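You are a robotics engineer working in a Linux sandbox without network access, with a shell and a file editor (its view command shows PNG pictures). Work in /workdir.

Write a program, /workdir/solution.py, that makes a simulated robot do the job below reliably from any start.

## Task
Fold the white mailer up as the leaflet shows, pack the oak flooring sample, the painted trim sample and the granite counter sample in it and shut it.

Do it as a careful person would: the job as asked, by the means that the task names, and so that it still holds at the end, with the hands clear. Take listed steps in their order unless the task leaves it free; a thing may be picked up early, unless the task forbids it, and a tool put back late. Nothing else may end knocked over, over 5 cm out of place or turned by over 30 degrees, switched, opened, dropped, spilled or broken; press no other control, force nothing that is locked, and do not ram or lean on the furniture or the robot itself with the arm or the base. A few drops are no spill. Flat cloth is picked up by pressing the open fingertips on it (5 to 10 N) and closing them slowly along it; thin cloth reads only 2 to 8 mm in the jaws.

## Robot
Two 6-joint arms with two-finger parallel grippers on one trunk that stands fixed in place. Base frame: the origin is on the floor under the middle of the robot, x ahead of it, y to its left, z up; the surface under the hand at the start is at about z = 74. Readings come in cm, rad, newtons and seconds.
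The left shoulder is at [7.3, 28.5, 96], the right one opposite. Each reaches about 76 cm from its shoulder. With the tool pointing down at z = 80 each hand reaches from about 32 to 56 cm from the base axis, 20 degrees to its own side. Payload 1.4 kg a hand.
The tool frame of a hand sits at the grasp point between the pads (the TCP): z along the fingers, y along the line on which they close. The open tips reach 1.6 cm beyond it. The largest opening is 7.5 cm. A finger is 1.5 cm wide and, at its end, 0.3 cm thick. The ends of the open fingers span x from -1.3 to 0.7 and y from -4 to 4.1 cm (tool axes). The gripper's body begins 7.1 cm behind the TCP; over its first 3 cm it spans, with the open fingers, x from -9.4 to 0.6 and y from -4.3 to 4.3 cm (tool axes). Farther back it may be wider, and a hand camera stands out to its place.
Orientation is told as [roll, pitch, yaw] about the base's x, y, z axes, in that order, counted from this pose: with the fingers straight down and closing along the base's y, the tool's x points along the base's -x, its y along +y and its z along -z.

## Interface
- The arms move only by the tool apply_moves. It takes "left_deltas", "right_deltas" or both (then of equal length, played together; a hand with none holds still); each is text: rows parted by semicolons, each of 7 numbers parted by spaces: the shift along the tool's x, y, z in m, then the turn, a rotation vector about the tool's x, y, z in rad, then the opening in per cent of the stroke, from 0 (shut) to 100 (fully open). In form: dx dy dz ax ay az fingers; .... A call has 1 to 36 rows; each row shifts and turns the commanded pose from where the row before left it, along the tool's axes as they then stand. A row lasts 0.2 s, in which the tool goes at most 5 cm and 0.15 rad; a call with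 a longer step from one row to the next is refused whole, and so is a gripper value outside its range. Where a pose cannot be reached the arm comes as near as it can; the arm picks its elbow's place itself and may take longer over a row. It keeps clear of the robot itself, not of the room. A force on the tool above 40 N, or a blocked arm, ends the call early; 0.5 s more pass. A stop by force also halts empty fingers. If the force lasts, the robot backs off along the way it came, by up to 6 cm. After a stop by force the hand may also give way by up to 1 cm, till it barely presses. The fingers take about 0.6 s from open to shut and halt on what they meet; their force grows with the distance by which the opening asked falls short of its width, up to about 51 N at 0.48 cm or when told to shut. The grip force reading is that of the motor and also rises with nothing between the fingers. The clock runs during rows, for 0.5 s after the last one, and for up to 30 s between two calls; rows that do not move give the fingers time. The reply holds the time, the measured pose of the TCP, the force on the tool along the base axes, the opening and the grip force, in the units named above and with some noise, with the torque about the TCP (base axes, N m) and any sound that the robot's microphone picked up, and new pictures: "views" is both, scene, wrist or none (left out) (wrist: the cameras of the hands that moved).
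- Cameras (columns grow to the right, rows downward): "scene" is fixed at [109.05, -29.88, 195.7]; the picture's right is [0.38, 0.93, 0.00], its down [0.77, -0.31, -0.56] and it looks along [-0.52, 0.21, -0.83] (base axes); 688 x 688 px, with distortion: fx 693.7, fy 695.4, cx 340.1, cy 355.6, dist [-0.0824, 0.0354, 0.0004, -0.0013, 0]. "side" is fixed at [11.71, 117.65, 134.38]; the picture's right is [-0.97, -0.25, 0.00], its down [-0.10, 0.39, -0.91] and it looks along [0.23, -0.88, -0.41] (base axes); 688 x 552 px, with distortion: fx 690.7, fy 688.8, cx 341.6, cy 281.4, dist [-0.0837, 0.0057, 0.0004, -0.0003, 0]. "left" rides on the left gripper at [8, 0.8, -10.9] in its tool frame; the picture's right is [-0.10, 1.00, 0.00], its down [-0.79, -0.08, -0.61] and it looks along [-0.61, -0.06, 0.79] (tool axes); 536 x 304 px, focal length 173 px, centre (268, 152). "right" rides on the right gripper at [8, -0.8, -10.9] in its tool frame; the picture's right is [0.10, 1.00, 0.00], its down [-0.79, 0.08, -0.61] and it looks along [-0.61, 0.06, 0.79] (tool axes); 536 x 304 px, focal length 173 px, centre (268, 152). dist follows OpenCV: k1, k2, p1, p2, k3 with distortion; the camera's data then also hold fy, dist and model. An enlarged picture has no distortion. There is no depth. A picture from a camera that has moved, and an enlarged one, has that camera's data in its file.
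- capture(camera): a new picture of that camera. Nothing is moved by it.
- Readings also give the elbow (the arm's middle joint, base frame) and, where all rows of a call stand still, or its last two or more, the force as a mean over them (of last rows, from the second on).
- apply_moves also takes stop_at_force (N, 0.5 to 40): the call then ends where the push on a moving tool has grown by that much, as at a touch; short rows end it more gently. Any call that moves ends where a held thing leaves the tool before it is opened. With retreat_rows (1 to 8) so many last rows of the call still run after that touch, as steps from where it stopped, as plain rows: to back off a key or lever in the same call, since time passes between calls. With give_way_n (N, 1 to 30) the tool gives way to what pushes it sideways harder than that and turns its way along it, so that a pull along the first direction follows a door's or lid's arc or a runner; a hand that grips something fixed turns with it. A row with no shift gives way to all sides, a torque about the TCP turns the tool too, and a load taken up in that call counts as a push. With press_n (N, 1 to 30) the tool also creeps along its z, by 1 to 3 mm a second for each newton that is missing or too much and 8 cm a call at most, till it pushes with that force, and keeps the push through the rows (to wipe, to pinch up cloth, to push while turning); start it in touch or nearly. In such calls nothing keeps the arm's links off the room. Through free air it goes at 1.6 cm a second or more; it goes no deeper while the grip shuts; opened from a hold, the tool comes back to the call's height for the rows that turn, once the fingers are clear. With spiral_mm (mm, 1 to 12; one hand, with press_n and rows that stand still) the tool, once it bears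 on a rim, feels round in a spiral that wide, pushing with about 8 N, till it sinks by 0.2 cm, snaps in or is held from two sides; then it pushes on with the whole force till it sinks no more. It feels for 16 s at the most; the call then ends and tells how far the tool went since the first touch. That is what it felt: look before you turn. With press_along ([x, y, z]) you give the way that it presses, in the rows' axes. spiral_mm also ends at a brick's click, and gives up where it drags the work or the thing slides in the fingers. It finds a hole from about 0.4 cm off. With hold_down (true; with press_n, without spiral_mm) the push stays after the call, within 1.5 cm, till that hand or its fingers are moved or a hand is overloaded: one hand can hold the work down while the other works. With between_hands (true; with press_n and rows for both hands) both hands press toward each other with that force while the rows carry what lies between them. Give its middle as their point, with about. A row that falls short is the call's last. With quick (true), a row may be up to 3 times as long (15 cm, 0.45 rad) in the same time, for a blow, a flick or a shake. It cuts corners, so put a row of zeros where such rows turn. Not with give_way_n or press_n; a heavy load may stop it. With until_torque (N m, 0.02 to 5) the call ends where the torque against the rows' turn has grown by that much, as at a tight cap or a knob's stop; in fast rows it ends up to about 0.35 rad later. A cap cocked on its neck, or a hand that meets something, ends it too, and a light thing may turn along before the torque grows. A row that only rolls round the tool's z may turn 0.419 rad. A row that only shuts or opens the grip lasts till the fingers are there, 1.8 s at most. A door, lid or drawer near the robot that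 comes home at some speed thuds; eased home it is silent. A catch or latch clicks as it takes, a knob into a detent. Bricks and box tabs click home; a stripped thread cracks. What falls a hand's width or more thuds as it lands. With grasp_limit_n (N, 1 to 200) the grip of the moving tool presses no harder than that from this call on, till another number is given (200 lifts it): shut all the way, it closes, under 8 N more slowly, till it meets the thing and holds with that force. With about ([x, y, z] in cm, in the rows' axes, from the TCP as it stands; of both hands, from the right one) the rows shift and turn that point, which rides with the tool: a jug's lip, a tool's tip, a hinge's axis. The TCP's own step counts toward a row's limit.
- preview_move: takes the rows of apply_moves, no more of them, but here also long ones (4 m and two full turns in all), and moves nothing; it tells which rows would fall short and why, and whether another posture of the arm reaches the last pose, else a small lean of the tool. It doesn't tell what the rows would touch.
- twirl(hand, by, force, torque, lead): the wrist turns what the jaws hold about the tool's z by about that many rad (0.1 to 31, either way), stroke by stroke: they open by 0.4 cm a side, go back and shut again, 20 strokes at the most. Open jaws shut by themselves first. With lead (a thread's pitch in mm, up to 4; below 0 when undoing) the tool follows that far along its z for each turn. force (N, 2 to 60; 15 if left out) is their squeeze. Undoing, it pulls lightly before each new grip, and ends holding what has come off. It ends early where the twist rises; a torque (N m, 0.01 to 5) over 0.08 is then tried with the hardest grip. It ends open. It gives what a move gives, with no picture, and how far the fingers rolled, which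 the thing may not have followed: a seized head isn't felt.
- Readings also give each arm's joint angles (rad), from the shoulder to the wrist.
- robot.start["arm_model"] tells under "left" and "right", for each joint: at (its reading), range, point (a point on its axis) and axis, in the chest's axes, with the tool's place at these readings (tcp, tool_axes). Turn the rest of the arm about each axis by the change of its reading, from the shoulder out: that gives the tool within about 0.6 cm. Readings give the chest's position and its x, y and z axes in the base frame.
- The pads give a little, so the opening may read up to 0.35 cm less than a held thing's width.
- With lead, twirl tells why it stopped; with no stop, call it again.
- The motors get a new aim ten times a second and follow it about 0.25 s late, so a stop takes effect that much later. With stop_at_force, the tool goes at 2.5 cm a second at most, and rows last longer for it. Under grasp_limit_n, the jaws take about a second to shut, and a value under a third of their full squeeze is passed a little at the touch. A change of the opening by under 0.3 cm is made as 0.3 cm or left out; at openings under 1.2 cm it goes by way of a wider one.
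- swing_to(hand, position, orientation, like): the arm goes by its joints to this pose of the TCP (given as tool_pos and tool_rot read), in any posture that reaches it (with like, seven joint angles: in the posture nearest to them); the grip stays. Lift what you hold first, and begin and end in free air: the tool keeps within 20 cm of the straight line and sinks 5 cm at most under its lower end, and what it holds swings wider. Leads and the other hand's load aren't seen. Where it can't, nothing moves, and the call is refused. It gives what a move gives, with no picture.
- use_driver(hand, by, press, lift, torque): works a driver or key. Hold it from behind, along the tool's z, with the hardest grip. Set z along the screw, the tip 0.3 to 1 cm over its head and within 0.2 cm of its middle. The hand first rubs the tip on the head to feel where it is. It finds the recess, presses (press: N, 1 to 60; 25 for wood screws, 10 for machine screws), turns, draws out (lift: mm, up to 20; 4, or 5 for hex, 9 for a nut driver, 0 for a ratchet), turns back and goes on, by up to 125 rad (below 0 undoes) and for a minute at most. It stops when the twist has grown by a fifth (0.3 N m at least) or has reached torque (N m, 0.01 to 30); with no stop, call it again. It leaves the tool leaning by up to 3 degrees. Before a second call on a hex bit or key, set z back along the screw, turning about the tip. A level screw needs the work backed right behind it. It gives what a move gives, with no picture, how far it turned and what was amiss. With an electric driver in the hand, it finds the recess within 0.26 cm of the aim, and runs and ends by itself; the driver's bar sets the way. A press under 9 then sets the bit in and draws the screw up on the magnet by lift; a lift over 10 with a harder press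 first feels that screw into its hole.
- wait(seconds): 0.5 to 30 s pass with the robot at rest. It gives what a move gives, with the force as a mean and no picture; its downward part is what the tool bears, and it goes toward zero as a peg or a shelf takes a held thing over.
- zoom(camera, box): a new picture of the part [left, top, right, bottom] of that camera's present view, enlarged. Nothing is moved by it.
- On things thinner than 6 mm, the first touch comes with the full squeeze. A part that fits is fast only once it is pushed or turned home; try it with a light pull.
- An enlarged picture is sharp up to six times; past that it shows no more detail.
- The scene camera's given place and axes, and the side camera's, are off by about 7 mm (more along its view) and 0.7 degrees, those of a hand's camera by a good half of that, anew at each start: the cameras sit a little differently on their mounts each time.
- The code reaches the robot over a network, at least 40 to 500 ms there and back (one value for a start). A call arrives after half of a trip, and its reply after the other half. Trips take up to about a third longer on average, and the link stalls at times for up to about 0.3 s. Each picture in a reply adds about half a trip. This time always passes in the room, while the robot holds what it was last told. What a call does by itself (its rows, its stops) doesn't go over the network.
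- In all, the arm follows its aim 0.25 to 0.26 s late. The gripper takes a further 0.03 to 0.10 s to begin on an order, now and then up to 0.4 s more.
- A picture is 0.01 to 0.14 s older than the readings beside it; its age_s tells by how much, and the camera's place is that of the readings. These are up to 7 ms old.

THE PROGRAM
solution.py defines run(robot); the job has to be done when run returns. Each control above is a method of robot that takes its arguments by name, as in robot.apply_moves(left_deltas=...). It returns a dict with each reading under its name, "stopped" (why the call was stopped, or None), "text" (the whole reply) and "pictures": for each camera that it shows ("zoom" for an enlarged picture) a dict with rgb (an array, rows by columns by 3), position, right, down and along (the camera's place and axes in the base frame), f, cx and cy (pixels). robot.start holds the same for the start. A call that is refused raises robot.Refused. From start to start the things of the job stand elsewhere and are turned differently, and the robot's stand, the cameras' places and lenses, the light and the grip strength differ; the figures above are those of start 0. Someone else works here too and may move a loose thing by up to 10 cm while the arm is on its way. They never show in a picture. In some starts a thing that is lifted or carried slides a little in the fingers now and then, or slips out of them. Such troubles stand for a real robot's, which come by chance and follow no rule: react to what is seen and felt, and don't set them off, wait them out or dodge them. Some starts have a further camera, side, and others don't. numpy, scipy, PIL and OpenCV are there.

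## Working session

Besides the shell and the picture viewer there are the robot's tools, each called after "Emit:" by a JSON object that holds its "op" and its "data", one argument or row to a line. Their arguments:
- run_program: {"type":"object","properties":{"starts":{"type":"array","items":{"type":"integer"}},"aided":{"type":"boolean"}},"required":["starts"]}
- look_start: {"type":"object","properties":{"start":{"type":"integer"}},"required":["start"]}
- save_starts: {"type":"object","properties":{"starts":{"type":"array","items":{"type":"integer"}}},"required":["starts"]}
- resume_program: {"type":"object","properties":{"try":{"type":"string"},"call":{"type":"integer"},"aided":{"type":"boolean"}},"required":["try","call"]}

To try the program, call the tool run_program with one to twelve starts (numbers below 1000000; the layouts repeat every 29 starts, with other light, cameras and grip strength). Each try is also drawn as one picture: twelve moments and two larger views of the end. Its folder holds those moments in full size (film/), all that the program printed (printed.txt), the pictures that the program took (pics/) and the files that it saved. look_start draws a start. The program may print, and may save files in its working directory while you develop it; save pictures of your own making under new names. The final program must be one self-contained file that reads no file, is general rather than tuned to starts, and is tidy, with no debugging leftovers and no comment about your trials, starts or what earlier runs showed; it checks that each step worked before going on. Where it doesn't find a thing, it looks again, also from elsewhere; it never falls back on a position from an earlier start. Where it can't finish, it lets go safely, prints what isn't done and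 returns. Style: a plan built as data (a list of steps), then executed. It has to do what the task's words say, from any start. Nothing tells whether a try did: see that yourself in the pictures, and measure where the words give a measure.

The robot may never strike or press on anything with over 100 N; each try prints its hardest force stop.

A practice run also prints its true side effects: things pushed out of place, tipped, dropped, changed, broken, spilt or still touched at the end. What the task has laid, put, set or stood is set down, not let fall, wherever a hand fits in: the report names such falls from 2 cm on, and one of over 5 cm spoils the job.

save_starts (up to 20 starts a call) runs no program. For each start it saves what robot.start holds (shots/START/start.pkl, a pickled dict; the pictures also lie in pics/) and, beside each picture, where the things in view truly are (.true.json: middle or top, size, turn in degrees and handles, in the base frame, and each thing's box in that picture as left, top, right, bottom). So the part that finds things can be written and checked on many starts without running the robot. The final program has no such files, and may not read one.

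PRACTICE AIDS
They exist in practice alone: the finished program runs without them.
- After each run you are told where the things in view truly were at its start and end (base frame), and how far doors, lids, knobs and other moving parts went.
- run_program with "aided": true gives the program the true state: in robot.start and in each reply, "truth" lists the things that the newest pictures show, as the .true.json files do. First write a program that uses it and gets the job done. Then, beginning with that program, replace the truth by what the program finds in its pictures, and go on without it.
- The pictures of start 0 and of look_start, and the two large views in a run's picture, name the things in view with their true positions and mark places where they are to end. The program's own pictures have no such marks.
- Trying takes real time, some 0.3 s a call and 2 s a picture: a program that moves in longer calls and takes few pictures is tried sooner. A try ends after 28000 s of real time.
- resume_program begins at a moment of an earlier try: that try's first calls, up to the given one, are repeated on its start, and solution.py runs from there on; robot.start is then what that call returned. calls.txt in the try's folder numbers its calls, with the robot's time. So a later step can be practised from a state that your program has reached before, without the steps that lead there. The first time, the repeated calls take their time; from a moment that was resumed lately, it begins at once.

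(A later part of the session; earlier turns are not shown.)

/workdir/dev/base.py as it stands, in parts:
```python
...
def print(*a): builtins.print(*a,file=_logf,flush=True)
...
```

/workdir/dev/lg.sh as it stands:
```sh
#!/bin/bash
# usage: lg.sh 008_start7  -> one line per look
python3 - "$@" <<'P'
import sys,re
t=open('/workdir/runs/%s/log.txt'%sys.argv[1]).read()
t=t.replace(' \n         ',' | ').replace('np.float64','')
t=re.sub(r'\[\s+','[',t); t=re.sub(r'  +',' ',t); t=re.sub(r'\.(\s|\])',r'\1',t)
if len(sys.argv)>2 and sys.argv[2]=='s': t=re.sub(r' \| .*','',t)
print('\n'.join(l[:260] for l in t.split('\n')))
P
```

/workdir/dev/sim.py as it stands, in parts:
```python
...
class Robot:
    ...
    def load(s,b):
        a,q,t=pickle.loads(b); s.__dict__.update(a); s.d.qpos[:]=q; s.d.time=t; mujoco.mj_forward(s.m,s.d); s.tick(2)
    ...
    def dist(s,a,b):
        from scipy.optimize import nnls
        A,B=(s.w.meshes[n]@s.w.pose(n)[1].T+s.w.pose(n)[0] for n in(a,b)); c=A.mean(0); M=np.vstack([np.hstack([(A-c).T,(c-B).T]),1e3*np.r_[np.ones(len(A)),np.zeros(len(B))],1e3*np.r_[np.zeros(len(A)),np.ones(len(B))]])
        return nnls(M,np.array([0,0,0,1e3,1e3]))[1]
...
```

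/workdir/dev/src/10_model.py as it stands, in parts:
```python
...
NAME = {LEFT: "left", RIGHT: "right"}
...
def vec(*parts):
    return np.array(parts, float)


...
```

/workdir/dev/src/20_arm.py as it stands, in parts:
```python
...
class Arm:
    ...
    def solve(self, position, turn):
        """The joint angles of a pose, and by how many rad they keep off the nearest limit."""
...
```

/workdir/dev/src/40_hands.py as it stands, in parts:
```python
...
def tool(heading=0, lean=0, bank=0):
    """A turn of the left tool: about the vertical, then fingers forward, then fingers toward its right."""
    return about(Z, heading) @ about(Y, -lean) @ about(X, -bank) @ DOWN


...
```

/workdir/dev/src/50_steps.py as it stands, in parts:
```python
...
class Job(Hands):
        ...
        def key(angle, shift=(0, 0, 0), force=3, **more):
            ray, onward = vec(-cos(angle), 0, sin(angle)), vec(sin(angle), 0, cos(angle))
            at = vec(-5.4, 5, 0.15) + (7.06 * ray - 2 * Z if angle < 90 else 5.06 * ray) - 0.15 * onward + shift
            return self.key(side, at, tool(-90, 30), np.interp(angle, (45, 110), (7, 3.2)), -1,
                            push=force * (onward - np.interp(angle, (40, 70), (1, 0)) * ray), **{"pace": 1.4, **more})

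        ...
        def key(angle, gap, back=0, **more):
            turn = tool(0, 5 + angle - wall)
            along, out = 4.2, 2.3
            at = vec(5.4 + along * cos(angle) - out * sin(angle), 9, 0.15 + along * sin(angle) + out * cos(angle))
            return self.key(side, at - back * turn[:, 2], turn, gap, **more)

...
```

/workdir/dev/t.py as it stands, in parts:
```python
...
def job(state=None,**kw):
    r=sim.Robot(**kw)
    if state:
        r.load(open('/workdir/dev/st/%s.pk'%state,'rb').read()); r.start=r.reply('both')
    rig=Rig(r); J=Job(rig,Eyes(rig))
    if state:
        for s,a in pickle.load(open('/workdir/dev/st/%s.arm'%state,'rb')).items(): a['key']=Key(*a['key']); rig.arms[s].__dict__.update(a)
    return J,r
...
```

```bash
cd /workdir/dev; for s in 25 2 ; do ./lg.sh 022_start$s | cut -c1-200; done
```

```text
start 25 [39.4 3.9 -9 ]
== slide_to [array([37., 2., 0])] call 0
0 slid t9 [37.7 2.3 -2 ] tilt 0 | l tip [-0.8 12.5 4.5] gap 0.00 F [0 -0 -2] r tip [0.4 -13.4 4.4] gap 0.00 F [-1 0 -2]
== lift_back_ear [1] call 5
 pre [-0.05 -0.36 0.04] F [-5 8 4]
1 ear lifted t20 [37.7 2.3 -2 ] tilt 0 lbe=34 | l tip [8.6 8.1 13 ] gap 5.49 F [-6 1 -2] r tip [3.9 -6.3 0 ] gap 0.00 F [2 0 22]
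== fold_back_ear [1] call 12
2 ear folded t28 [37.7 2.3 -2 ] tilt 0 lbe=90 | l tip [8.5 8.8 8.7] gap 0.00 F [-2 -1 -1] r tip [3.9 -6.3 0 ] gap 0.00 F [-0 -1 22]
== lift_inner_wall [1] call 17
 pre [-0.12 -0.19 -0.02] F [-3 6 4]
3 inner lifted t36 [37.7 2.3 -2 ] tilt 0 lwt=12 liw=14 | l tip [0.2 16.5 15 ] gap 5.55 F [-0 -1 -2] r tip [3.9 -6.3 0 ] gap 0.00 F [1 1 22]
== lift_back_ear [-1] call 23
 pre [-0.22 -0.29 0.05] F [-3 8 2]
4 ear lifted t48 [37.7 2.3 -2 ] tilt 0 rbe=6 | l tip [3.8 5.9 0.1] gap 0.00 F [-0 2 23] r tip [8.4 -7.9 13 ] gap 5.46 F [-2 -0 -2]
== lift_back_ear [-1] call 30
 pre [-0.11 -0.35 -0.27] F [4 3 -1]
5 ear lifted t55 [37.7 2.3 -2 ] tilt 0 rbe=41 | l tip [3.8 5.9 0.1] gap 0.00 F [-0 2 22] r tip [7.9 -7.8 13.1] gap 5.46 F [-2 -1 -1]
== fold_back_ear [-1] call 36
6 ear folded t64 [37.7 2.3 -2 ] tilt 0 rbe=90 | l tip [3.8 5.9 0.1] gap 0.00 F [0 1 22] r tip [8.3 -8.9 8.4] gap 0.00 F [-4 -1 -1]
== lift_inner_wall [-1] call 41
 pre [0.12 -0.12 -0.06] F [-2 6 5]
7 inner lifted t72 [37.7 2.3 -2 ] tilt 0 riw=18 | l tip [3.8 5.9 0.1] gap 0.00 F [2 0 22] r tip [0.2 -16.2 14.8] gap 5.52 F [-1 -0 -1]
== lift_inner_wall [-1] call 47
8 inner lifted t79 [37.7 2.3 -2 ] tilt 0 rwt=9 | l tip [3.8 5.9 0.1] gap 0.00 F [1 2 22] r tip [0.1 -16.2 13.9] gap 5.52 F [-4 0 -2]
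== take_inner_wall [-1] call 53
9 flap gripped t84 [37.9 3.5 -2 ] tilt 0 row=2 rwt=6 riw=10 | l tip [3.7 5.6 0.1] gap 0.00 F [2 2 23] r tip [1.6 -19.8 2 ] gap 0.00 F [1 -0 -0]
== crease_front_wall [-1] call 58
10 tipped t93 [37.8 3.3 -2 ] tilt 0 | l tip [-3.5 25.3 13.1] gap 7.47 F [1 0 -0] r tip [5.3 -18.4 5.6] gap 0.00 F [0 -1 0]
11 front creased t98 [37.8 3.1 -2 ] tilt 0 | l tip [-3.5 25.5 13.1] gap 7.47 F [1 -1 -1] r tip [2.5 -23.5 7.3] gap 3.01 F [1 0 -1]
== fold_front_wall [1] call 65
 call 68 stops so far: 1, the hardest at 41 N|stopped in row 5 (left hand): the force on the tool passed its limit at 41 N (the readings are from after the stop); the commanded pose is now the measure
TROUBLE stopped in row 5 (left hand): the force on the tool passed its limit at 41 N (the readings are from after the stop); the commanded pose is now the measured one
 left [-10.95 4.87 0.81] [1.3 0.2 4.5] [-0.62 0.36 2.44 0.05 0.48 0.9 ]
 right [4.27 3.67 0.6 ] [2.7 1.7 -0.5] [0.5 0.9 1.49 0.5 -0.4 0.4 ]
12 TROUBLE t105 [37.9 3 -2 ] tilt 0 | l tip [-11 5 0.8] gap 7.16 F [1 0 4] r tip [4.2 -3.6 0.6] gap 0.00 F [3 2 -0]

start 2 [28.7 -6.6 4 ]
== slide_to [array([34.3, -9.7, 0 ])] call 0
0 slid t9 [30.9 -8.3 5 ] tilt 0 | l tip [4.9 11.1 4.7] gap 0.00 F [1 -0 -1] r tip [2.3 -14.6 4.6] gap 0.00 F [0 -1 -2]
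== slide_to [array([34.3, -9.7, 0 ])] call 5
1 slid t17 [30.7 -8.3 6 ] tilt 0 | l tip [5.3 10.7 4.6] gap 0.00 F [1 -1 -1] r tip [2.8 -15 4.7] gap 0.00 F [3 0 -2]
== slide_to [array([34.3, -9.7, 0 ])] call 10
2 slid t25 [33.1 -9.6 6 ] tilt 0 | l tip [3 12.7 4.8] gap 0.00 F [-1 -0 -2] r tip [0.1 -13.5 4.3] gap 0.00 F [-3 -2 1]
== slide_to [array([34.3, -9.7, 0 ])] call 15
3 slid t33 [33.8 -9.9 2 ] tilt 0 | l tip [1.5 12.9 4.7] gap 0.00 F [-1 -0 -1] r tip [0.4 -13 4.4] gap 0.00 F [0 1 -4]
== lift_back_ear [1] call 20
 pre [-0.07 0.11 0.11] F [-4 10 3]
4 ear lifted t47 [33.8 -9.9 2 ] tilt 0 lbe=38 | l tip [8.7 8.3 12.8] gap 5.50 F [-6 5 -2] r tip [3.9 -6.4 0.1] gap 0.00 F [3 0 22]
== fold_back_ear [1] call 27
5 ear folded t57 [33.8 -9.9 2 ] tilt 0 lbe=88 | l tip [8 9.1 8.4] gap 0.00 F [1 -1 -2] r tip [3.9 -6.3 0.1] gap 0.00 F [2 -1 22]
== lift_inner_wall [1] call 32
 pre [-0.08 0.26 0.03] F [-3 9 2]
6 inner lifted t68 [33.8 -9.9 2 ] tilt 0 liw=16 | l tip [0.1 16.6 15.2] gap 5.54 F [1 -1 -1] r tip [3.9 -6.3 0.1] gap 0.00 F [2 0 22]
== lift_inner_wall [1] call 38
7 inner lifted t78 [33.8 -9.9 2 ] tilt 0 lwt=12 | l tip [0.6 16 13.9] gap 5.54 F [-0 0 -1] r tip [3.9 -6.3 0.1] gap 0.00 F [1 -1 22]
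== lift_back_ear [-1] call 44
 pre [-0.16 -0.27 0.1 ] F [-4 7 4]
8 ear lifted t92 [33.8 -9.9 2 ] tilt 0 low=3 | l tip [4 6.3 -0 ] gap 0.00 F [-1 1 22] r tip [8.5 -7.9 13.3] gap 5.47 F [-1 0 -1]
== lift_back_ear [-1] call 51
 pre [-0.2 -0.29 0.09] F [1 7 5]
9 ear lifted t102 [33.8 -9.9 2 ] tilt 0 | l tip [4 6.3 0 ] gap 0.00 F [0 1 24] r tip [7.8 -7.8 13.3] gap 5.47 F [0 -0 -2]
== lift_back_ear [-1] call 57
 pre [-0.22 -0.24 0 ] F [-5 6 4]
10 ear lifted t113 [33.8 -9.9 2 ] tilt 0 rbe=35 | l tip [4 6.3 0 ] gap 0.00 F [-0 2 22] r tip [7.6 -8.1 13.3] gap 5.47 F [-0 -0 -2]
== fold_back_ear [-1] call 63
11 ear folded t123 [33.8 -9.9 2 ] tilt 0 rbe=90 | l tip [4 6.3 0 ] gap 0.00 F [0 2 25] r tip [8.7 -9.1 8.7] gap 0.00 F [0 -1 -1]
== lift_inner_wall [-1] call 68
 pre [-0.06 -0.22 0.11] F [-3 6 4]
12 inner lifted t134 [33.8 -9.9 2 ] tilt 0 riw=6 | l tip [4 6.3 -0 ] gap 0.00 F [-0 2 24] r tip [0.3 -16.6 15.1] gap 5.50 F [-0 1 -2]
== lift_inner_wall [-1] call 74
 pre [-0.11 -1.59 -0.05] F [-1 3 -0]
13 inner lifted t144 [33.8 -9.9 2 ] tilt 0 rwt=12 | l tip [4 6.3 -0 ] gap 0.00 F [-0 2 23] r tip [-0 -14.8 15.5] gap 5.50 F [-1 1 -2]
== lift_inner_wall [-1] call 80
14 inner lifted t154 [33.8 -9.9 2 ] tilt 0 row=10 riw=7 | l tip [4 6.3 -0 ] gap 0.00 F [-0 1 23] r tip [0.4 -16.1 13.6] gap 5.50 F [-0 1 -2]
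== take_inner_wall [-1] call 86
15 flap gripped t162 [33.8 -9.9 2 ] tilt 0 row=2 rwt=31 riw=23 | l tip [4 6.3 -0 ] gap 0.00 F [-0 1 23] r tip [1.8 -18 2.7] gap 0.22 F [1 -1 0]
== crease_front_wall [-1] call 91
16 tipped t173 [40.7 -9.1 14 ] tilt 68 rfe=4 row=-23 rwt=26 riw=63 | l tip [-5.4 26.1 13.5] gap 7.49 F [1 -0 -0] r tip [-1.7 -17.7 6.8] gap 0.22 F [-2 1 5]
17 front creased t179 [33.3 -9.9 4 ] tilt 0 rfe=1 row=-0 rwt=12 riw=32 | l tip [-2.4 25.1 13.5] gap 7.49 F [-1 -1 0] r tip [1.7 -24.2 7 ] gap 3.01 F [-3 3 0]
== fold_front_wall [1] call 98
 call 99 left hand out of reach, approached as far as the arm can: row 12 (row 12: the arm would meet the robot's body; short by 2.0 cm and 0.0 rad)
TROUBLE the left hand fell short
 left [-10.85 5.02 7.51] [-0.1 -0.7 0.5] [-1.09 0.33 2.1 0.23 0.21 0.37]
 right [4.27 3.94 2.25] [0.6 0.8 2.2] [0.27 0.65 1.87 0.53 -0.41 0.03]
18 TROUBLE t184 [33.3 -9.9 4 ] tilt 0 fw=27 | l tip [-10.9 5 7.5] gap 7.20 F [-0 -1 0] r tip [4.3 -3.9 2.2] gap 0.00 F [1 1 2]
```

```bash
cd /workdir/dev; for s in 9 13 24; do ./lg.sh 022_start$s s | cut -c1-150 | grep -v '^== '; done
```

```text
start 9 [42.3 -3.1 8 ]
0 slid t7 [39.9 -2.3 2 ] tilt 0
1 slid t12 [38.9 -1.9 0 ] tilt 0
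 pre [-0.2 -0.21 0.13] F [-0 8 2]
2 ear lifted t24 [38.9 -2 0 ] tilt 0 lbe=25
3 ear lifted t31 [38.9 -2 0 ] tilt 0 lbe=37
4 ear folded t39 [38.9 -2 0 ] tilt 0 lbe=89
 pre [-0.06 0.01 -0.01] F [-4 7 5]
5 inner lifted t47 [38.8 -2 0 ] tilt 0 lwt=10 liw=16
 pre [0.03 -0.67 0.1 ] F [5 6 3]
6 ear lifted t58 [38.8 -2 1 ] tilt 0 rbe=3
 pre [-0.24 -0.54 -0.22] F [1 7 2]
7 ear lifted t66 [38.8 -2 1 ] tilt 0 rbe=40
8 ear folded t74 [38.8 -2 1 ] tilt 0 rbe=90
 pre [-0.07 -0.26 -0.11] F [4 8 1]
9 inner lifted t82 [38.8 -2 0 ] tilt 0 riw=11
10 inner lifted t89 [38.8 -2 0 ] tilt 0 rwt=14
11 flap gripped t95 [39 -1.2 2 ] tilt 0 row=2 rwt=10 riw=9
12 tipped t103 [39 -1.2 2 ] tilt 0
13 front creased t108 [39 -1.4 1 ] tilt 0
14 front over t124 [39 -1.4 1 ] tilt 0
15 front folded t126 [39 -1.4 1 ] tilt 0
16 front over t138 [39 -1.4 1 ] tilt 0
17 front folded t140 [39 -1.4 1 ] tilt 0
18 front over t153 [39 -1.4 1 ] tilt 0
19 front folded t155 [39 -1.4 1 ] tilt 0
 call 103 stops so far: 1, the hardest at 40 N|stopped in row 4 (left hand): the force on the tool passed its limit at 40 N (the readings are from aft
TROUBLE stopped in row 4 (left hand): the force on the tool passed its limit at 40 N (the readings are from after the stop); the commanded pose is now
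 left [-10.27 4.9 0.38] [0.9 -0.3 2.7] [-0.76 0.46 2.3 0 0.36 0.72]
 right [3.99 3.39 0.75] [1.4 0.5 -0.9] [0.4 0.91 1.48 0.57 -0.45 0.25]
20 TROUBLE t158 [39 -1.4 1 ] tilt 0

start 13 [39.1 -1 -37 ]
0 slid t9 [36.8 -2 -10 ] tilt 0
1 slid t15 [36.4 -1.9 0 ] tilt 0
 pre [-0.19 -0.34 0.06] F [-3 7 3]
2 ear lifted t26 [36.4 -1.9 0 ] tilt 0 lbe=39
3 ear folded t34 [36.4 -1.9 0 ] tilt 0 lbe=85
 pre [-0.01 -0.08 -0.04] F [2 7 4]
4 inner lifted t42 [36.4 -1.9 0 ] tilt 0 lwt=10 liw=15
5 inner lifted t48 [36.4 -1.9 0 ] tilt 0
 pre [0.07 -0.33 -0.04] F [-3 8 3]
6 ear lifted t60 [36.4 -1.9 0 ] tilt 0 low=2 rbe=6
 pre [-0.04 -0.44 -0.45] F [-1 6 1]
7 ear lifted t67 [36.4 -1.9 0 ] tilt 0 rbe=42
8 ear folded t75 [36.4 -1.9 0 ] tilt 0 rbe=88
 pre [-0.12 -0.08 -0.1 ] F [-1 8 4]
9 inner lifted t83 [36.4 -1.9 0 ] tilt 0 riw=11
10 inner lifted t90 [36.4 -1.9 0 ] tilt 0 rwt=16
11 flap gripped t95 [36.5 -1 0 ] tilt 0 row=2 rwt=9 riw=8
12 tipped t103 [36.5 -1.1 0 ] tilt 0
13 front creased t108 [36.5 -1.2 0 ] tilt 0
14 front over t123 [36.5 -1.2 0 ] tilt 0
15 front folded t126 [36.5 -1.2 0 ] tilt 0
16 front over t138 [36.5 -1.2 0 ] tilt 0
17 front folded t140 [36.5 -1.2 0 ] tilt 0
 call 95 stops so far: 1, the hardest at 41 N|stopped in row 5 (left hand): the force on the tool passed its limit at 41 N (the readings are from afte
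TROUBLE stopped in row 5 (left hand): the force on the tool passed its limit at 41 N (the readings are from after the stop); the commanded pose is now
 left [-10.92 5.11 0.75] [-1.9 1.8 1.7] [-0.79 0.39 2.39 -0.01 0.39 0.68]
 right [3.98 3.41 0.36] [0.5 -0.6 -0.7] [0.42 0.84 1.64 0.47 -0.44 0.29]
18 TROUBLE t143 [36.4 -1.2 0 ] tilt 0

start 24 [41 3.7 -1 ]
0 slid t8 [38.4 1.8 0 ] tilt 0
1 slid t15 [36.9 1 1 ] tilt 0
 pre [-0.17 -0.32 0.16] F [-7 9 5]
2 ear lifted t29 [36.9 1 1 ] tilt 0
 pre [-0.1 -0.4 0.24] F [-1 7 2]
3 ear lifted t38 [37 1 0] tilt 0
 pre [-0.25 -0.26 0.09] F [-1 7 4]
4 ear lifted t48 [37 1 0] tilt 0 lbe=8
 pre [-0.17 -0.31 -0.22] F [-7 9 1]
5 ear lifted t58 [37 1 0] tilt 0 lbe=43
6 ear folded t67 [37 1 0] tilt 0 lbe=92
 pre [-0.13 -0.25 0.06] F [0 6 4]
7 inner lifted t77 [37 1 0] tilt 0
 pre [-0.19 -0.27 0.28] F [1 8 3]
8 inner lifted t87 [37 1 0] tilt 0
 pre [-0.18 -0.25 0.06] F [0 6 4]
9 inner lifted t97 [37 1 0] tilt 0 liw=5
 pre [-0.57 -0.56 -0.26] F [-4 6 2]
10 inner lifted t107 [37 1 0] tilt 0 liw=7
GAVE UP
```

```bash
cd /workdir/dev; cat exp/e21.py; ./lg.sh 021_start24 s | head -50 | cut -c1-220; ls ../runs | tail -14
```

```text
def height(J, side, what):
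    A = J.eyes.angle
    if what == 'front': return 7.06 * sin(A['front wall'])
    if what == 'ear': return 4.85 * sin(A[sided(side, 'back ear')])
    a, b, c = np.cumsum([A[sided(side, n)] for n in ('outer wall', 'wall top', 'inner wall')])
    return 7.1 * sin(a) + .68 * sin(b) + 6.7 * sin(c)
def peek(J, side, what):
    R = J.rig.robot
    J.eyes.note(R.capture(camera=NAME[side]))
    return height(J, side, what)
def trial(J, side, what, bank, rows, press, lean, down=4, top=None):
    if what == 'front': turn, finger, inward, edge, gap, width, hold = tool(-90, lean, -bank), -1, X, vec(-12.46, 4.5, 0), 5.5, 7.06, J.press_keys(-side, (4.2, 5), tool(-10, 5, 24), 20)
    elif what == 'ear': turn, finger, inward, edge, gap, width, hold = tool(0, lean, bank), 1, -Y, vec(8.4, 13.85, 0), 5.5, 4.85, J.floor_hold(-side, (4, 6))
    else: turn, finger, inward, edge, gap, width, hold = tool(0, lean, bank), 1, -Y, vec(0, 23.8, 0), 5.5, 6.9, J.floor_hold(-side, (4, 6))
    key = lambda at, **m: J.key(side, at, turn, gap, finger, **m)
    h0 = height(J, side, what)
    J.arrive(side, key(edge - 1.3 * inward + 2.2 * Z), hold, 1 if J.rig.arms[-side].key.push.any() and trial.last == (side, what) else 9); trial.last = (side, what)
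    J.move(side, key(edge - 1.3 * inward - 0.2 * Z, pace=1.3), key(edge - 1.3 * inward, push=-3 * Z), key(edge, push=-down * Z, pace=0.8), *(key(edge, push=s * press * inward - down * Z) for s in (0, .5, 1)))
    p0 = J.tip(side, finger); F = J.frame(side)[0].T @ J.rig.arms[side].force
    edge = p0 + max(0, (edge - p0) @ inward - 0.3) * inward
    if top:
        ray = lambda a: sin(a) * Z - cos(a) * inward
        keys = [key(edge - width * ray(0) + width * ray(a), pace=5, push=1.5 * ray(a + 90) - np.interp(a, (20, 60), (press, 3)) * ray(a)) for a in np.linspace(0, top, rows + 1)[1:]]
        end = edge - width * ray(0) + width * ray(top)
        J.move(side, key(edge, push=press * inward - .3 * down * Z), *keys); p1 = J.tip(side, finger); h1 = peek(J, side, what)
        J.move(side, key(end), key(end - 1 * inward + 7 * Z, pace=2)); h2 = peek(J, side, what)
    else:
        lift = 0.75 if what == 'front' else 0.8
        keys = [key(edge, push=press * inward - s * down * Z) for s in ((.6, .4, .1, 0) if rows > 3 else ())]
        keys += [key(edge + s * lift * Z, pace=5, push=press * inward + .5 * s * Z) for s in np.arange(1, rows + 1) / rows]
        J.move(side, *keys); p1 = J.tip(side, finger); h1 = peek(J, side, what)
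        J.rig.wait(1.5); h2 = peek(J, side, what)
        J.move(side, key(edge + .3 * Z, push=2 * inward), key(edge - .8 * inward + .5 * Z), key(edge - 1.3 * inward + 2.2 * Z)); peek(J, side, what)
    log('T', NAME[side][0], what, 'bank', bank, 'rows', rows, 'press', press, 'lean', lean, 'down', down, 'top', top, '| h0 %.2f tip %.2f h %.2f later %.2f' % (h0, p1[2] - p0[2], h1, h2), 'd', np.round((p1 - p0)[:2], 1), 'p0', np.round(p0, 1), 'F', F.round(0))
trial.last = None
def run(robot):
    rig = Rig(Tap(robot)); J = Job(rig, Eyes(rig)); s = which(J.eyes.place); log('start', s, J.eyes.place)
    goal = vec(*{24: (39, 2, 0), 25: (39, 3, 0), 9: (41, -3, 3), 7: (36, -7, -3), 28: (35, -6, -12), 17: (41, -3, 0), 4: (35, -9, 0)}[s])
    play(J, [('slide_to', goal, lambda: np.linalg.norm((J.eyes.place - goal) * [1, .5, .25]) < 2.0)])
    V = [(11, 5, 8, 0), (11, 1, 8, 0), (0, 5, 8, 0), (0, 1, 8, 0), (25, 5, 8, 0), (25, 1, 8, 0), (11, 2, 8, 0, 1.5), (11, 2, 4, 0, 2), (11, 2, 8, 15), (40, 2, 8, 0)]
    rng = np.random.default_rng(s)
    todo = [(d, 'inner', *V[i]) for d in SIDES for i in rng.permutation(len(V))]
    W = [(11, 5, 8, 0), (11, 1, 8, 0), (0, 5, 8, 0), (0, 1, 8, 0), (5, 2, 8, 0, 1.5), (20, 2, 8, 0, 1.5)]
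    todo += [(-1, 'front', *W[i]) for i in rng.permutation(len(W))]
    todo += [(-1, 'front', 8, 4, 8, 0, 2, 70), (-1, 'ear', 8, 4, 8, 0, 4, 80), (-1, 'inner', 8, 4, 8, 0, 4, 80), (1, 'ear', 8, 4, 8, 0, 4, 80), (1, 'inner', 8, 4, 8, 0, 4, 80)]
    for t in todo:
        try: trial(J, *t)
        except Exception as e:
            log('TROUBLE', t, repr(e))
            try:
                for d in SIDES: J.let_go(d, 3, 6 * Z + 2 * Y)
                J.eyes.look('TROUBLE')
            except Trouble: return
    J.eyes.look('end'); rig.robot.dump()
start 24 [41 3.7 -1 ]
== slide_to [array([39., 2., 0])] call 0
0 slid t8 [39.7 2.5 0 ] tilt 0
T l inner bank 25 rows 5 press 8 lean 0 down 4 top None
T l inner bank 11 rows 5 press 8 lean 0 down 4 top None
T l inner bank 25 rows 1 press 8 lean 0 down 4 top None
T l inner bank 11 rows 2 press 8 lean 0 down 1.5 top None
T l inner bank 0 rows 1 press 8 lean 0 down 4 top None
T l inner bank 0 rows 5 press 8 lean 0 down 4 top None
T l inner bank 11 rows 1 press 8 lean 0 down 4 top None
T l inner bank 40 rows 2 press 8 lean 0 down 4 top None
T l inner bank 11 rows 2 press 4 lean 0 down 2 top None
T l inner bank 11 rows 2 press 8 lean 15 down 4 top None
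T r inner bank 11 rows 1 press 8 lean 0 down 4 top None
T r inner bank 11 rows 2 press 4 lean 0 down 2 top None
T r inner bank 11 rows 5 press 8 lean 0 down 4 top None
T r inner bank 11 rows 2 press 8 lean 15 down 4 top None
T r inner bank 25 rows 5 press 8 lean 0 down 4 top None
T r inner bank 40 rows 2 press 8 lean 0 down 4 top None
T r inner bank 0 rows 5 press 8 lean 0 down 4 top None
T r inner bank 25 rows 1 press 8 lean 0 down 4 top None
T r inner bank 11 rows 2 press 8 lean 0 down 1.5 top None
T r inner bank 0 rows 1 press 8 lean 0 down 4 top None
T r front bank 11 rows 1 press 8 lean 0 down 4 top None
T r front bank 0 rows 1 press 8 lean 0 down 4 top None
T r front bank 20 rows 2 press 8 lean 0 down 1.5 top None
T r front bank 5 rows 2 press 8 lean 0 down 1.5 top None
T r front bank 0 rows 5 press 8 lean 0 down 4 top None
T r front bank 11 rows 5 press 8 lean 0 down 4 top None
T r front bank 8 rows 4 press 8 lean 0 down 2 top 70
 IK right [0.39 1.35 0.24 1.54 -0.14 0.03] -0.01
T r ear bank 8 rows 4 press 8 lean 0 down 4 top 80
T r inner bank 8 rows 4 press 8 lean 0 down 4 top 80
T l ear bank 8 rows 4 press 8 lean 0 down 4 top 80
T l inner bank 8 rows 4 press 8 lean 0 down 4 top 80
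1 end t378 [42.6 1.5 21 ] tilt 0 lbe=6 low=4 lwt=20 liw=7 rwt=24 riw=10

020_start24
020_start25
020_start28
020_start7
020_start9
021_start24
021_start25
021_start28
021_start9
022_start13
022_start2
022_start24
022_start25
022_start9
```

```bash
cd /workdir/runs; for s in 24 25 28 9; do echo $s; grep -E 'top [0-9]|end' 021_start$s/log.txt | cut -c1-170; done; grep -hE '^T . inner bank 11' 021_start24/log.txt 021_start25/log.txt| cut -c1-170
```

```text
24
T r front bank 8 rows 4 press 8 lean 0 down 2 top 70 | h0 -0.00 tip 6.22 h -0.00 later -0.00 d [5.5 0.2] p0 [-8.4  3.6  0.9] F [ 0. -0. -1.]
T r ear bank 8 rows 4 press 8 lean 0 down 4 top 80 | h0 0.01 tip 2.51 h 0.01 later 0.01 d [-1.9 -5.2] p0 [ 2.7 12.9  0.4] F [5. 5. 8.]
T r inner bank 8 rows 4 press 8 lean 0 down 4 top 80 | h0 0.18 tip 7.12 h 7.26 later 4.14 d [ 0.1 -5.8] p0 [-0.2 23.7 -0. ] F [-7.  7.  3.]
T l ear bank 8 rows 4 press 8 lean 0 down 4 top 80 | h0 0.01 tip 4.58 h 0.52 later 0.52 d [ 0.2 -4.5] p0 [ 8.1 13.5  0.1] F [2. 6. 2.]
T l inner bank 8 rows 4 press 8 lean 0 down 4 top 80 | h0 0.21 tip 6.66 h 7.61 later 4.35 d [ 0.  -5.3] p0 [-0.  23.5  0.1] F [-1.  9.  1.]
1 end          t378 [42.6  1.5 21. ] tilt 0 lbe=6 low=4 lwt=20 liw=7 rwt=24 riw=10 
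25
T r front bank 8 rows 4 press 8 lean 0 down 2 top 70 | h0 0.00 tip 6.64 h -0.00 later -0.00 d [ 5.7 -0. ] p0 [-12.6   4.7  -0.2] F [-10.   5.  -4.]
T r ear bank 8 rows 4 press 8 lean 0 down 4 top 80 | h0 0.00 tip 4.32 h 0.57 later 0.57 d [-0.3 -4.9] p0 [ 8.1 13.4  0.1] F [6. 5. 3.]
T r inner bank 8 rows 4 press 8 lean 0 down 4 top 80 | h0 0.27 tip 7.22 h 8.21 later 5.04 d [-0.1 -5.6] p0 [-0.1 23.6 -0. ] F [0. 7. 2.]
T l ear bank 8 rows 4 press 8 lean 0 down 4 top 80 | h0 0.00 tip 4.99 h 4.68 later 2.82 d [ 0.  -3.5] p0 [ 8.2 13.6  0. ] F [-6. 10.  4.]
T l inner bank 8 rows 4 press 8 lean 0 down 4 top 80 | h0 0.23 tip 7.00 h 8.08 later 4.79 d [-0.1 -5.5] p0 [-0.1 23.7 -0. ] F [-2.  7.  4.]
2 end          t304 [38.7  3.1  4. ] tilt 0 lbe=36 low=8 lwt=16 liw=7 rbe=7 rwt=17 riw=6 
28
9
T l inner bank 11 rows 5 press 8 lean 0 down 4 top None | h0 0.09 tip 0.74 h 0.79 later 0.82 d [-0.1 -0. ] p0 [-0.5 23.6 -0. ] F [-4.  5.  8.]
T l inner bank 11 rows 2 press 8 lean 0 down 1.5 top None | h0 0.46 tip 0.74 h 1.14 later 1.14 d [-0.6 -0.2] p0 [-0.6 23.5  0. ] F [-2.  6.  5.]
T l inner bank 11 rows 1 press 8 lean 0 down 4 top None | h0 -0.00 tip 1.10 h 1.01 later 1.01 d [-0.2 -0.1] p0 [-0.2 23.6  0. ] F [-1. 10.  6.]
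T l inner bank 11 rows 2 press 4 lean 0 down 2 top None | h0 0.26 tip 0.99 h 1.25 later 1.25 d [-0.1 -0.1] p0 [-0.5 23.7  0.1] F [-0.  3.  1.]
T l inner bank 11 rows 2 press 8 lean 15 down 4 top None | h0 0.38 tip 0.95 h 1.26 later 1.26 d [ 0.  -0.2] p0 [-0.4 23.7 -0. ] F [0. 6. 7.]
T r inner bank 11 rows 1 press 8 lean 0 down 4 top None | h0 0.01 tip 1.30 h 1.23 later 1.23 d [-0.  -0.1] p0 [-0.2 23.8  0.1] F [-4.  9.  4.]
T r inner bank 11 rows 2 press 4 lean 0 down 2 top None | h0 0.36 tip 0.60 h 0.98 later 0.98 d [-0.4 -0.1] p0 [-0.4 23.9  0.1] F [-3.  5.  6.]
T r inner bank 11 rows 5 press 8 lean 0 down 4 top None | h0 0.46 tip 0.81 h 1.32 later 1.34 d [-0.4 -0.2] p0 [-0.4 23.7  0.1] F [1. 9. 5.]
T r inner bank 11 rows 2 press 8 lean 15 down 4 top None | h0 0.35 tip 1.08 h 1.41 later 1.42 d [ 0.  -0.1] p0 [-0.6 23.9 -0.2] F [-2.  7.  5.]
T r inner bank 11 rows 2 press 8 lean 0 down 1.5 top None | h0 0.26 tip 1.04 h 1.36 later 1.38 d [-0. -0.] p0 [-0.3 23.8  0.1] F [1. 8. 3.]
T l inner bank 11 rows 2 press 8 lean 0 down 1.5 top None | h0 -0.00 tip 0.85 h 0.80 later 0.81 d [-0.1 -0. ] p0 [-0.1 23.6 -0. ] F [-0.  9.  4.]
T l inner bank 11 rows 5 press 8 lean 0 down 4 top None | h0 0.45 tip 0.75 h 1.12 later 1.13 d [-0.2 -0.1] p0 [-0.2 23.6 -0. ] F [2. 7. 6.]
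T l inner bank 11 rows 1 press 8 lean 0 down 4 top None | h0 0.31 tip 0.63 h 0.82 later 0.82 d [-0.7 -0.2] p0 [-0.4 23.7 -0.1] F [-4.  6.  7.]
T l inner bank 11 rows 2 press 4 lean 0 down 2 top None | h0 0.46 tip 0.70 h 1.08 later 1.08 d [-0.4 -0.1] p0 [-0.3 23.7 -0. ] F [0. 4. 3.]
T l inner bank 11 rows 2 press 8 lean 15 down 4 top None | h0 2.72 tip 0.85 h 0.90 later 0.90 d [-0.  -0.1] p0 [-0.3 23.6  0. ] F [-2.  7.  7.]
T r inner bank 11 rows 2 press 8 lean 0 down 1.5 top None | h0 -0.00 tip 1.01 h 0.92 later 0.95 d [-0.2 -0.1] p0 [-0.2 23.6 -0. ] F [-3.  9.  3.]
T r inner bank 11 rows 1 press 8 lean 0 down 4 top None | h0 -0.00 tip 1.10 h 0.97 later 0.99 d [-0.1 -0.1] p0 [-0.2 23.6 -0.1] F [-1.  7.  3.]
T r inner bank 11 rows 2 press 4 lean 0 down 2 top None | h0 0.38 tip 0.75 h 1.06 later 1.06 d [-0.1 -0.1] p0 [-0.3 23.7 -0. ] F [2. 4. 4.]
T r inner bank 11 rows 5 press 8 lean 0 down 4 top None | h0 0.50 tip 0.63 h 1.02 later 1.02 d [-0.1 -0. ] p0 [-0.2 23.5 -0.1] F [-2.  7.  8.]
T r inner bank 11 rows 2 press 8 lean 15 down 4 top None | h0 0.46 tip 0.95 h 1.26 later 1.28 d [ 0.  -0.1] p0 [-0.3 23.5  0. ] F [-3.  7.  7.]
```

```bash
cd /workdir/dev; sed -n '/def lift_edge/,/def crease/p' st/40_hands_v20.py; grep -n -A3 "def lift_" st/50_steps_v20.py; grep -hE 'lifted|pre ' ../runs/020_start*/log.txt ../runs/019_start*/log.txt | cut -c1-90 | head -70
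```

```text
    def lift_edge(self, side, hinge, width, start, top, turn, hold, drag):
        """Presses a pad against a side flap's edge and takes it up, while the other hand holds the blank."""
        def ray(angle):
            return vec(0, cos(angle), sin(angle))

        def key(at, **more):
            return self.key(side, at, turn, 5.5, 1, **more)

        press, rise = 8, width * sin(start)
        overlap = np.clip(rise - 0.4, 0, 1.3)
        edge = vec(*hinge, 0) + width * ray(start) + overlap * turn[:, 2]
        self.arrive(side, key(edge + 1.2 * Y + (2.2 + overlap) * Z), hold)
        if rise > 0.7:
            self.move(side, key(edge + 1.2 * Y, pace=1.3), key(edge, pace=0.8))
            angles, down = np.arange(start, top, 7), 0
        else:
            down = 4
            self.move(side, key(edge + 1.2 * Y - 0.2 * Z, pace=1.3), key(edge + 1.2 * Y, push=-3 * Z),
                      key(edge, push=-down * Z, pace=0.8), *(key(edge, push=-share * press * Y - down * Z) for share in (0, 0.5, 1)))
            log('      pre', np.round(self.tip(side, 1) - edge, 2), 'F', (self.frame(side)[0].T @ self.rig.arms[side].force).round(0))
            edge = self.tip(side, 1) - max(0, (self.tip(side, 1) - edge)[1] - 0.3) * Y
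            angles = [a for a in (0, 0.25, 0.5, 1, 2, 4, 7, 10, *range(18, 90, 10)) if a < top]
        centre = edge - width * ray(start * (not down))
        keys = [key(centre + width * ray(angle), pace=0.5 if angle < 30 else 0.9,
                    push=np.interp(angle, (0, 0.5, 1, 2, 10), (-0.6 * down, -0.4 * down, -0.1 * down, 0, drag)) * ray(angle + 90)
                    - np.interp(angle, (20, 60), (press, 3)) * ray(angle)) for angle in (*angles, top)]
        end = centre + width * ray(top)
        self.move(side, *keys, key(end), key(end + 0.5 * Y + (2 + overlap) * Z, pace=1.5))

    def crease(self, side, hinge, flat, normal, radius, turn, start, end, dwell, force, overlap=0):
24:    def lift_back_ear(self, side, attempt=0):
25-        self.lift_edge(side, (8.4 - 0.6 * attempt, 9), 4.85, self.eyes.angle[sided(side, "back ear")], 80,
26-                       tool(0, 0, 11 + 3 * attempt), self.floor_hold(-side, (4, 6)), 1.5)
27-        self.eyes.look('ear lifted')
--
39:    def lift_inner_wall(self, side, attempt=0):
40-        self.lift_edge(side, (2 - attempt, 16.9), 6.9, self.inner_rise(side), 92,
41-                       tool(0, 0, 11 + 3 * attempt), self.floor_hold(-side, (4, 6)), 1.6)
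42-        self.eyes.look('inner lifted')
      pre [-0.2  -0.36  0.05] F [-4.  9.  5.]
2 ear lifted   t27 [36.6 -1.9 -2. ] tilt 0 lbe=23 
      pre [-0.33  0.09 -0.06] F [-5.  9.  4.]
4 inner lifted t46 [36.6 -1.9 -2. ] tilt 0 lwt=6 liw=32 
      pre [ 0.09 -0.31 -0.  ] F [4. 4. 2.]
5 ear lifted   t59 [36.6 -1.9 -2. ] tilt 0 rbe=18 
      pre [ 0.06  0.18 -0.11] F [-0.  9.  6.]
7 inner lifted t78 [36.6 -1.9 -2. ] tilt 0 rwt=4 riw=33 
      pre [-0.11  0.17  0.17] F [6. 5. 4.]
4 ear lifted   t49 [33.5 -9.9  2. ] tilt 0 lbe=37 
      pre [0.05 0.56 0.05] F [-3. 10.  2.]
6 inner lifted t73 [33.5 -9.9  2. ] tilt 0 liw=18 
7 inner lifted t84 [33.5 -9.9  2. ] tilt 0 low=34 lwt=10 liw=33 
      pre [ 0.08 -2.02  0.19] F [1. 2. 2.]
11 ear lifted   t136 [ 33.  -19.7  -4. ] tilt 0  
      pre [-0.2  -0.36  0.12] F [3. 8. 4.]
2 ear lifted   t30 [37.  1.  1.] tilt 0 lbe=10 
3 ear lifted   t40 [37.  1.  1.] tilt 0 lbe=38 
      pre [-0.3   0.04 -0.03] F [-2.  8.  4.]
5 inner lifted t63 [37.1  1.   0. ] tilt 0  
      pre [-0.28 -0.29  0.05] F [-3.  8.  5.]
6 inner lifted t76 [37.1  1.   0. ] tilt 0  
      pre [-0.07 -0.27  0.09] F [-1.  8.  4.]
7 inner lifted t89 [37.1  1.   0. ] tilt 0 lwt=2 liw=10 
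8 inner lifted t99 [37.1  1.   0. ] tilt 0 low=18 lwt=14 liw=54 
      pre [ 0.08 -3.17  0.34] F [ 2.  1. -0.]
10 ear lifted   t127 [37.3 -7.9 -9. ] tilt 0 bw=-0 lid=0 low=4 lwt=6 
      pre [-0.05 -0.98  0.1 ] F [-2.  7.  3.]
4 ear lifted   t42 [33.8 -5.8 -9. ] tilt 0 lbe=2 
      pre [-0.27 -1.04 -0.1 ] F [-4.  7.  4.]
5 ear lifted   t53 [33.8 -5.9 -9. ] tilt 0 lbe=37 
      pre [ 0.02 -0.3  -0.04] F [6. 5. 3.]
7 inner lifted t73 [33.8 -5.9 -9. ] tilt 0  
      pre [ 0.06 -0.57 -0.04] F [-2.  7.  1.]
8 inner lifted t85 [33.8 -5.9 -9. ] tilt 0 lwt=26 liw=6 
      pre [ 0.1  -0.14 -0.01] F [-3.  9.  5.]
9 ear lifted   t99 [33.9 -5.9 -8. ] tilt 0 lbe=86 rbe=24 
      pre [-0.11  0.09 -0.  ] F [2. 8. 2.]
11 inner lifted t120 [33.9 -5.9 -8. ] tilt 0  
      pre [-0.01 -0.29  0.07] F [4. 7. 4.]
12 inner lifted t132 [33.9 -5.8 -8. ] tilt 0  
      pre [-0.11 -0.24  0.05] F [-1.  7.  4.]
13 inner lifted t143 [33.9 -5.7 -8. ] tilt 0 riw=16 
14 inner lifted t152 [33.9 -5.7 -8. ] tilt 0 row=31 rwt=11 riw=34 
      pre [-0.15 -0.79  0.09] F [-1.  7.  4.]
3 ear lifted   t38 [37.8 -3.  -3. ] tilt 0 lbe=16 
      pre [ 0.02 -0.2  -0.02] F [-1.  9.  4.]
5 inner lifted t60 [37.8 -3.  -3. ] tilt 0 lwt=6 liw=20 
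      pre [-0.09 -0.48  0.05] F [-2.  7.  2.]
6 ear lifted   t75 [37.9 -3.  -3. ] tilt 0 rbe=27 
      pre [ 0.01  0.04 -0.08] F [-1.  8.  4.]
8 inner lifted t96 [37.9 -2.9 -3. ] tilt 0 rwt=22 riw=6 
      pre [-0.23 -0.85  0.09] F [-3.  8.  2.]
1 ear lifted   t20 [35.6 -6.9 -3. ] tilt 0 lbe=10 
2 ear lifted   t27 [35.6 -6.9 -3. ] tilt 0 lbe=33 
      pre [ 0.09 -0.29 -0.05] F [-1.  8.  3.]
4 inner lifted t46 [35.7 -7.  -3. ] tilt 0 lwt=11 liw=5 
5 inner lifted t54 [35.7 -7.  -3. ] tilt 0 low=30 lwt=28 liw=16 
      pre [-0.15 -0.81  0.01] F [1. 6. 4.]
8 ear lifted   t85 [ 35.1 -16.9 -11. ] tilt 0 lbe=71 rbe=24 
      pre [-0.81 -2.27  0.34] F [-1.  2.  6.]
10 inner lifted t104 [ 35.1 -16.9 -11. ] tilt 0  
      pre [-0.84 -2.94  0.51] F [ 0. -0.  3.]
11 inner lifted t116 [ 35.1 -16.9 -11. ] tilt 0  
      pre [-0.78 -2.43  0.68] F [-2.  1.  3.]
12 inner lifted t128 [ 35.1 -16.9 -11. ] tilt 0  
      pre [-1.01 -2.62  0.57] F [1. 2. 4.]
13 inner lifted t140 [ 35.1 -16.9 -11. ] tilt 0  
      pre [-0.2  -0.09  0.08] F [-3.  9.  4.]
2 ear lifted   t26 [39.1 -1.9  0. ] tilt 0 lbe=36 
```

```bash
cd /workdir/dev; python3 - <<'E'
import pickle
R=pickle.load(open('../runs/022_start25/rec.pkl','rb'))
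for i in list(range(20,24))+list(range(44,48)):
    n,kw,r,p=R[i]
    print(i,n,{k:v for k,v in kw.items() if 'delt' not in k},len(r.get('truth') or []),[''.join(w[0] for w in t['name'].replace('white mailer ','').split()) for t in r.get('truth') or []])
E
cat > c.py <<'E'
from t import *
import mujoco
J,r=job(box=(34.2,-9.4,2),edge=16)
def gap(side,key):
    h=NAME[side]; q,m=J.rig.arms[side].solve(key.position,key.turn); q0=r.d.qpos.copy(); r.d.qpos[r.qi[h]]=q; r.d.qpos[r.fq[h]]=key.gap/200; mujoco.mj_kinematics(r.m,r.d)
    g=min((r.dist(r.m.geom(a).name,'beam'),r.m.geom(a).name) for a in r.own[h]); r.d.qpos[:]=q0
    return '%4.1f %-6s m%.2f'%(*g,m)
J.eyes.place=vec(33.3,-9.9,4)
print('real limit',gap(1,J.key(1,(-10.85,5,7.5),tool(-90,30),7.2)))
for head in (-90,-100,-110):
  for lean in (15,30):
        print(head,lean,' | '.join(gap(1,J.key(1,(-13,5,z),tool(head,lean),7,-1)) for z in (1.2,4,7,10)))
E
python3 c.py
```

```text
20 apply_moves {} 16 ['wm', 'ofs', 'i', 'pts', 'gcs', 'rbe', 'row', 'bw', 'rwt', 'rfe', 'rlw', 'riw', 'fw', 'liw', 'l', 'lwt']
21 capture {'camera': 'left'} 16 ['wm', 'ofs', 'i', 'pts', 'gcs', 'rbe', 'row', 'bw', 'rwt', 'rfe', 'rlw', 'riw', 'fw', 'liw', 'l', 'lwt']
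22 capture {'camera': 'right'} 16 ['wm', 'ofs', 'i', 'pts', 'gcs', 'rbe', 'row', 'bw', 'rwt', 'rfe', 'rlw', 'riw', 'fw', 'liw', 'l', 'lwt']
23 zoom {'camera': 'side', 'box': [327, 213, 512, 362]} 16 ['wm', 'ofs', 'i', 'pts', 'gcs', 'rbe', 'row', 'bw', 'rwt', 'rfe', 'rlw', 'riw', 'fw', 'liw', 'l', 'lwt']
44 apply_moves {} 16 ['wm', 'ofs', 'i', 'pts', 'gcs', 'lbe', 'low', 'bw', 'lwt', 'lfe', 'fw', 'liw', 'llw', 'riw', 'l', 'rbe']
45 capture {'camera': 'left'} 16 ['wm', 'ofs', 'i', 'pts', 'gcs', 'lbe', 'low', 'bw', 'lwt', 'lfe', 'fw', 'liw', 'llw', 'riw', 'l', 'rbe']
46 capture {'camera': 'right'} 16 ['wm', 'ofs', 'i', 'pts', 'gcs', 'lbe', 'low', 'bw', 'lwt', 'lfe', 'fw', 'liw', 'llw', 'riw', 'l', 'rbe']
47 zoom {'camera': 'side', 'box': [327, 213, 512, 362]} 16 ['wm', 'ofs', 'i', 'pts', 'gcs', 'lbe', 'low', 'bw', 'lwt', 'lfe', 'fw', 'liw', 'llw', 'riw', 'l', 'rbe']
real limit  3.2 lnbase m0.93
-90 15  4.8 lw2    m1.13 |  4.7 lnbase m1.04 |  4.7 lnbase m0.94 |  4.7 lnbase m0.83
-90 30  4.4 lw2    m0.89 |  4.6 lw2    m0.92 |  4.6 lnbase m0.95 |  4.6 lnbase m1.01
-100 15  4.2 lnbase m1.09 |  4.1 lnbase m1.00 |  4.1 lnbase m0.90 |  4.2 lnbase m0.80
-100 30  4.4 lnbase m0.96 |  4.4 lnbase m0.98 |  4.4 lnbase m1.02 |  4.7 lnbase m1.07
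-110 15  3.0 lnbase m1.05 |  2.9 lnbase m0.96 |  2.9 lnbase m0.86 |  3.0 lnbase m0.76
-110 30  3.5 lnbase m1.03 |  3.5 lnbase m1.05 |  3.5 lnbase m1.09 |  4.2 lnbase m1.06
```

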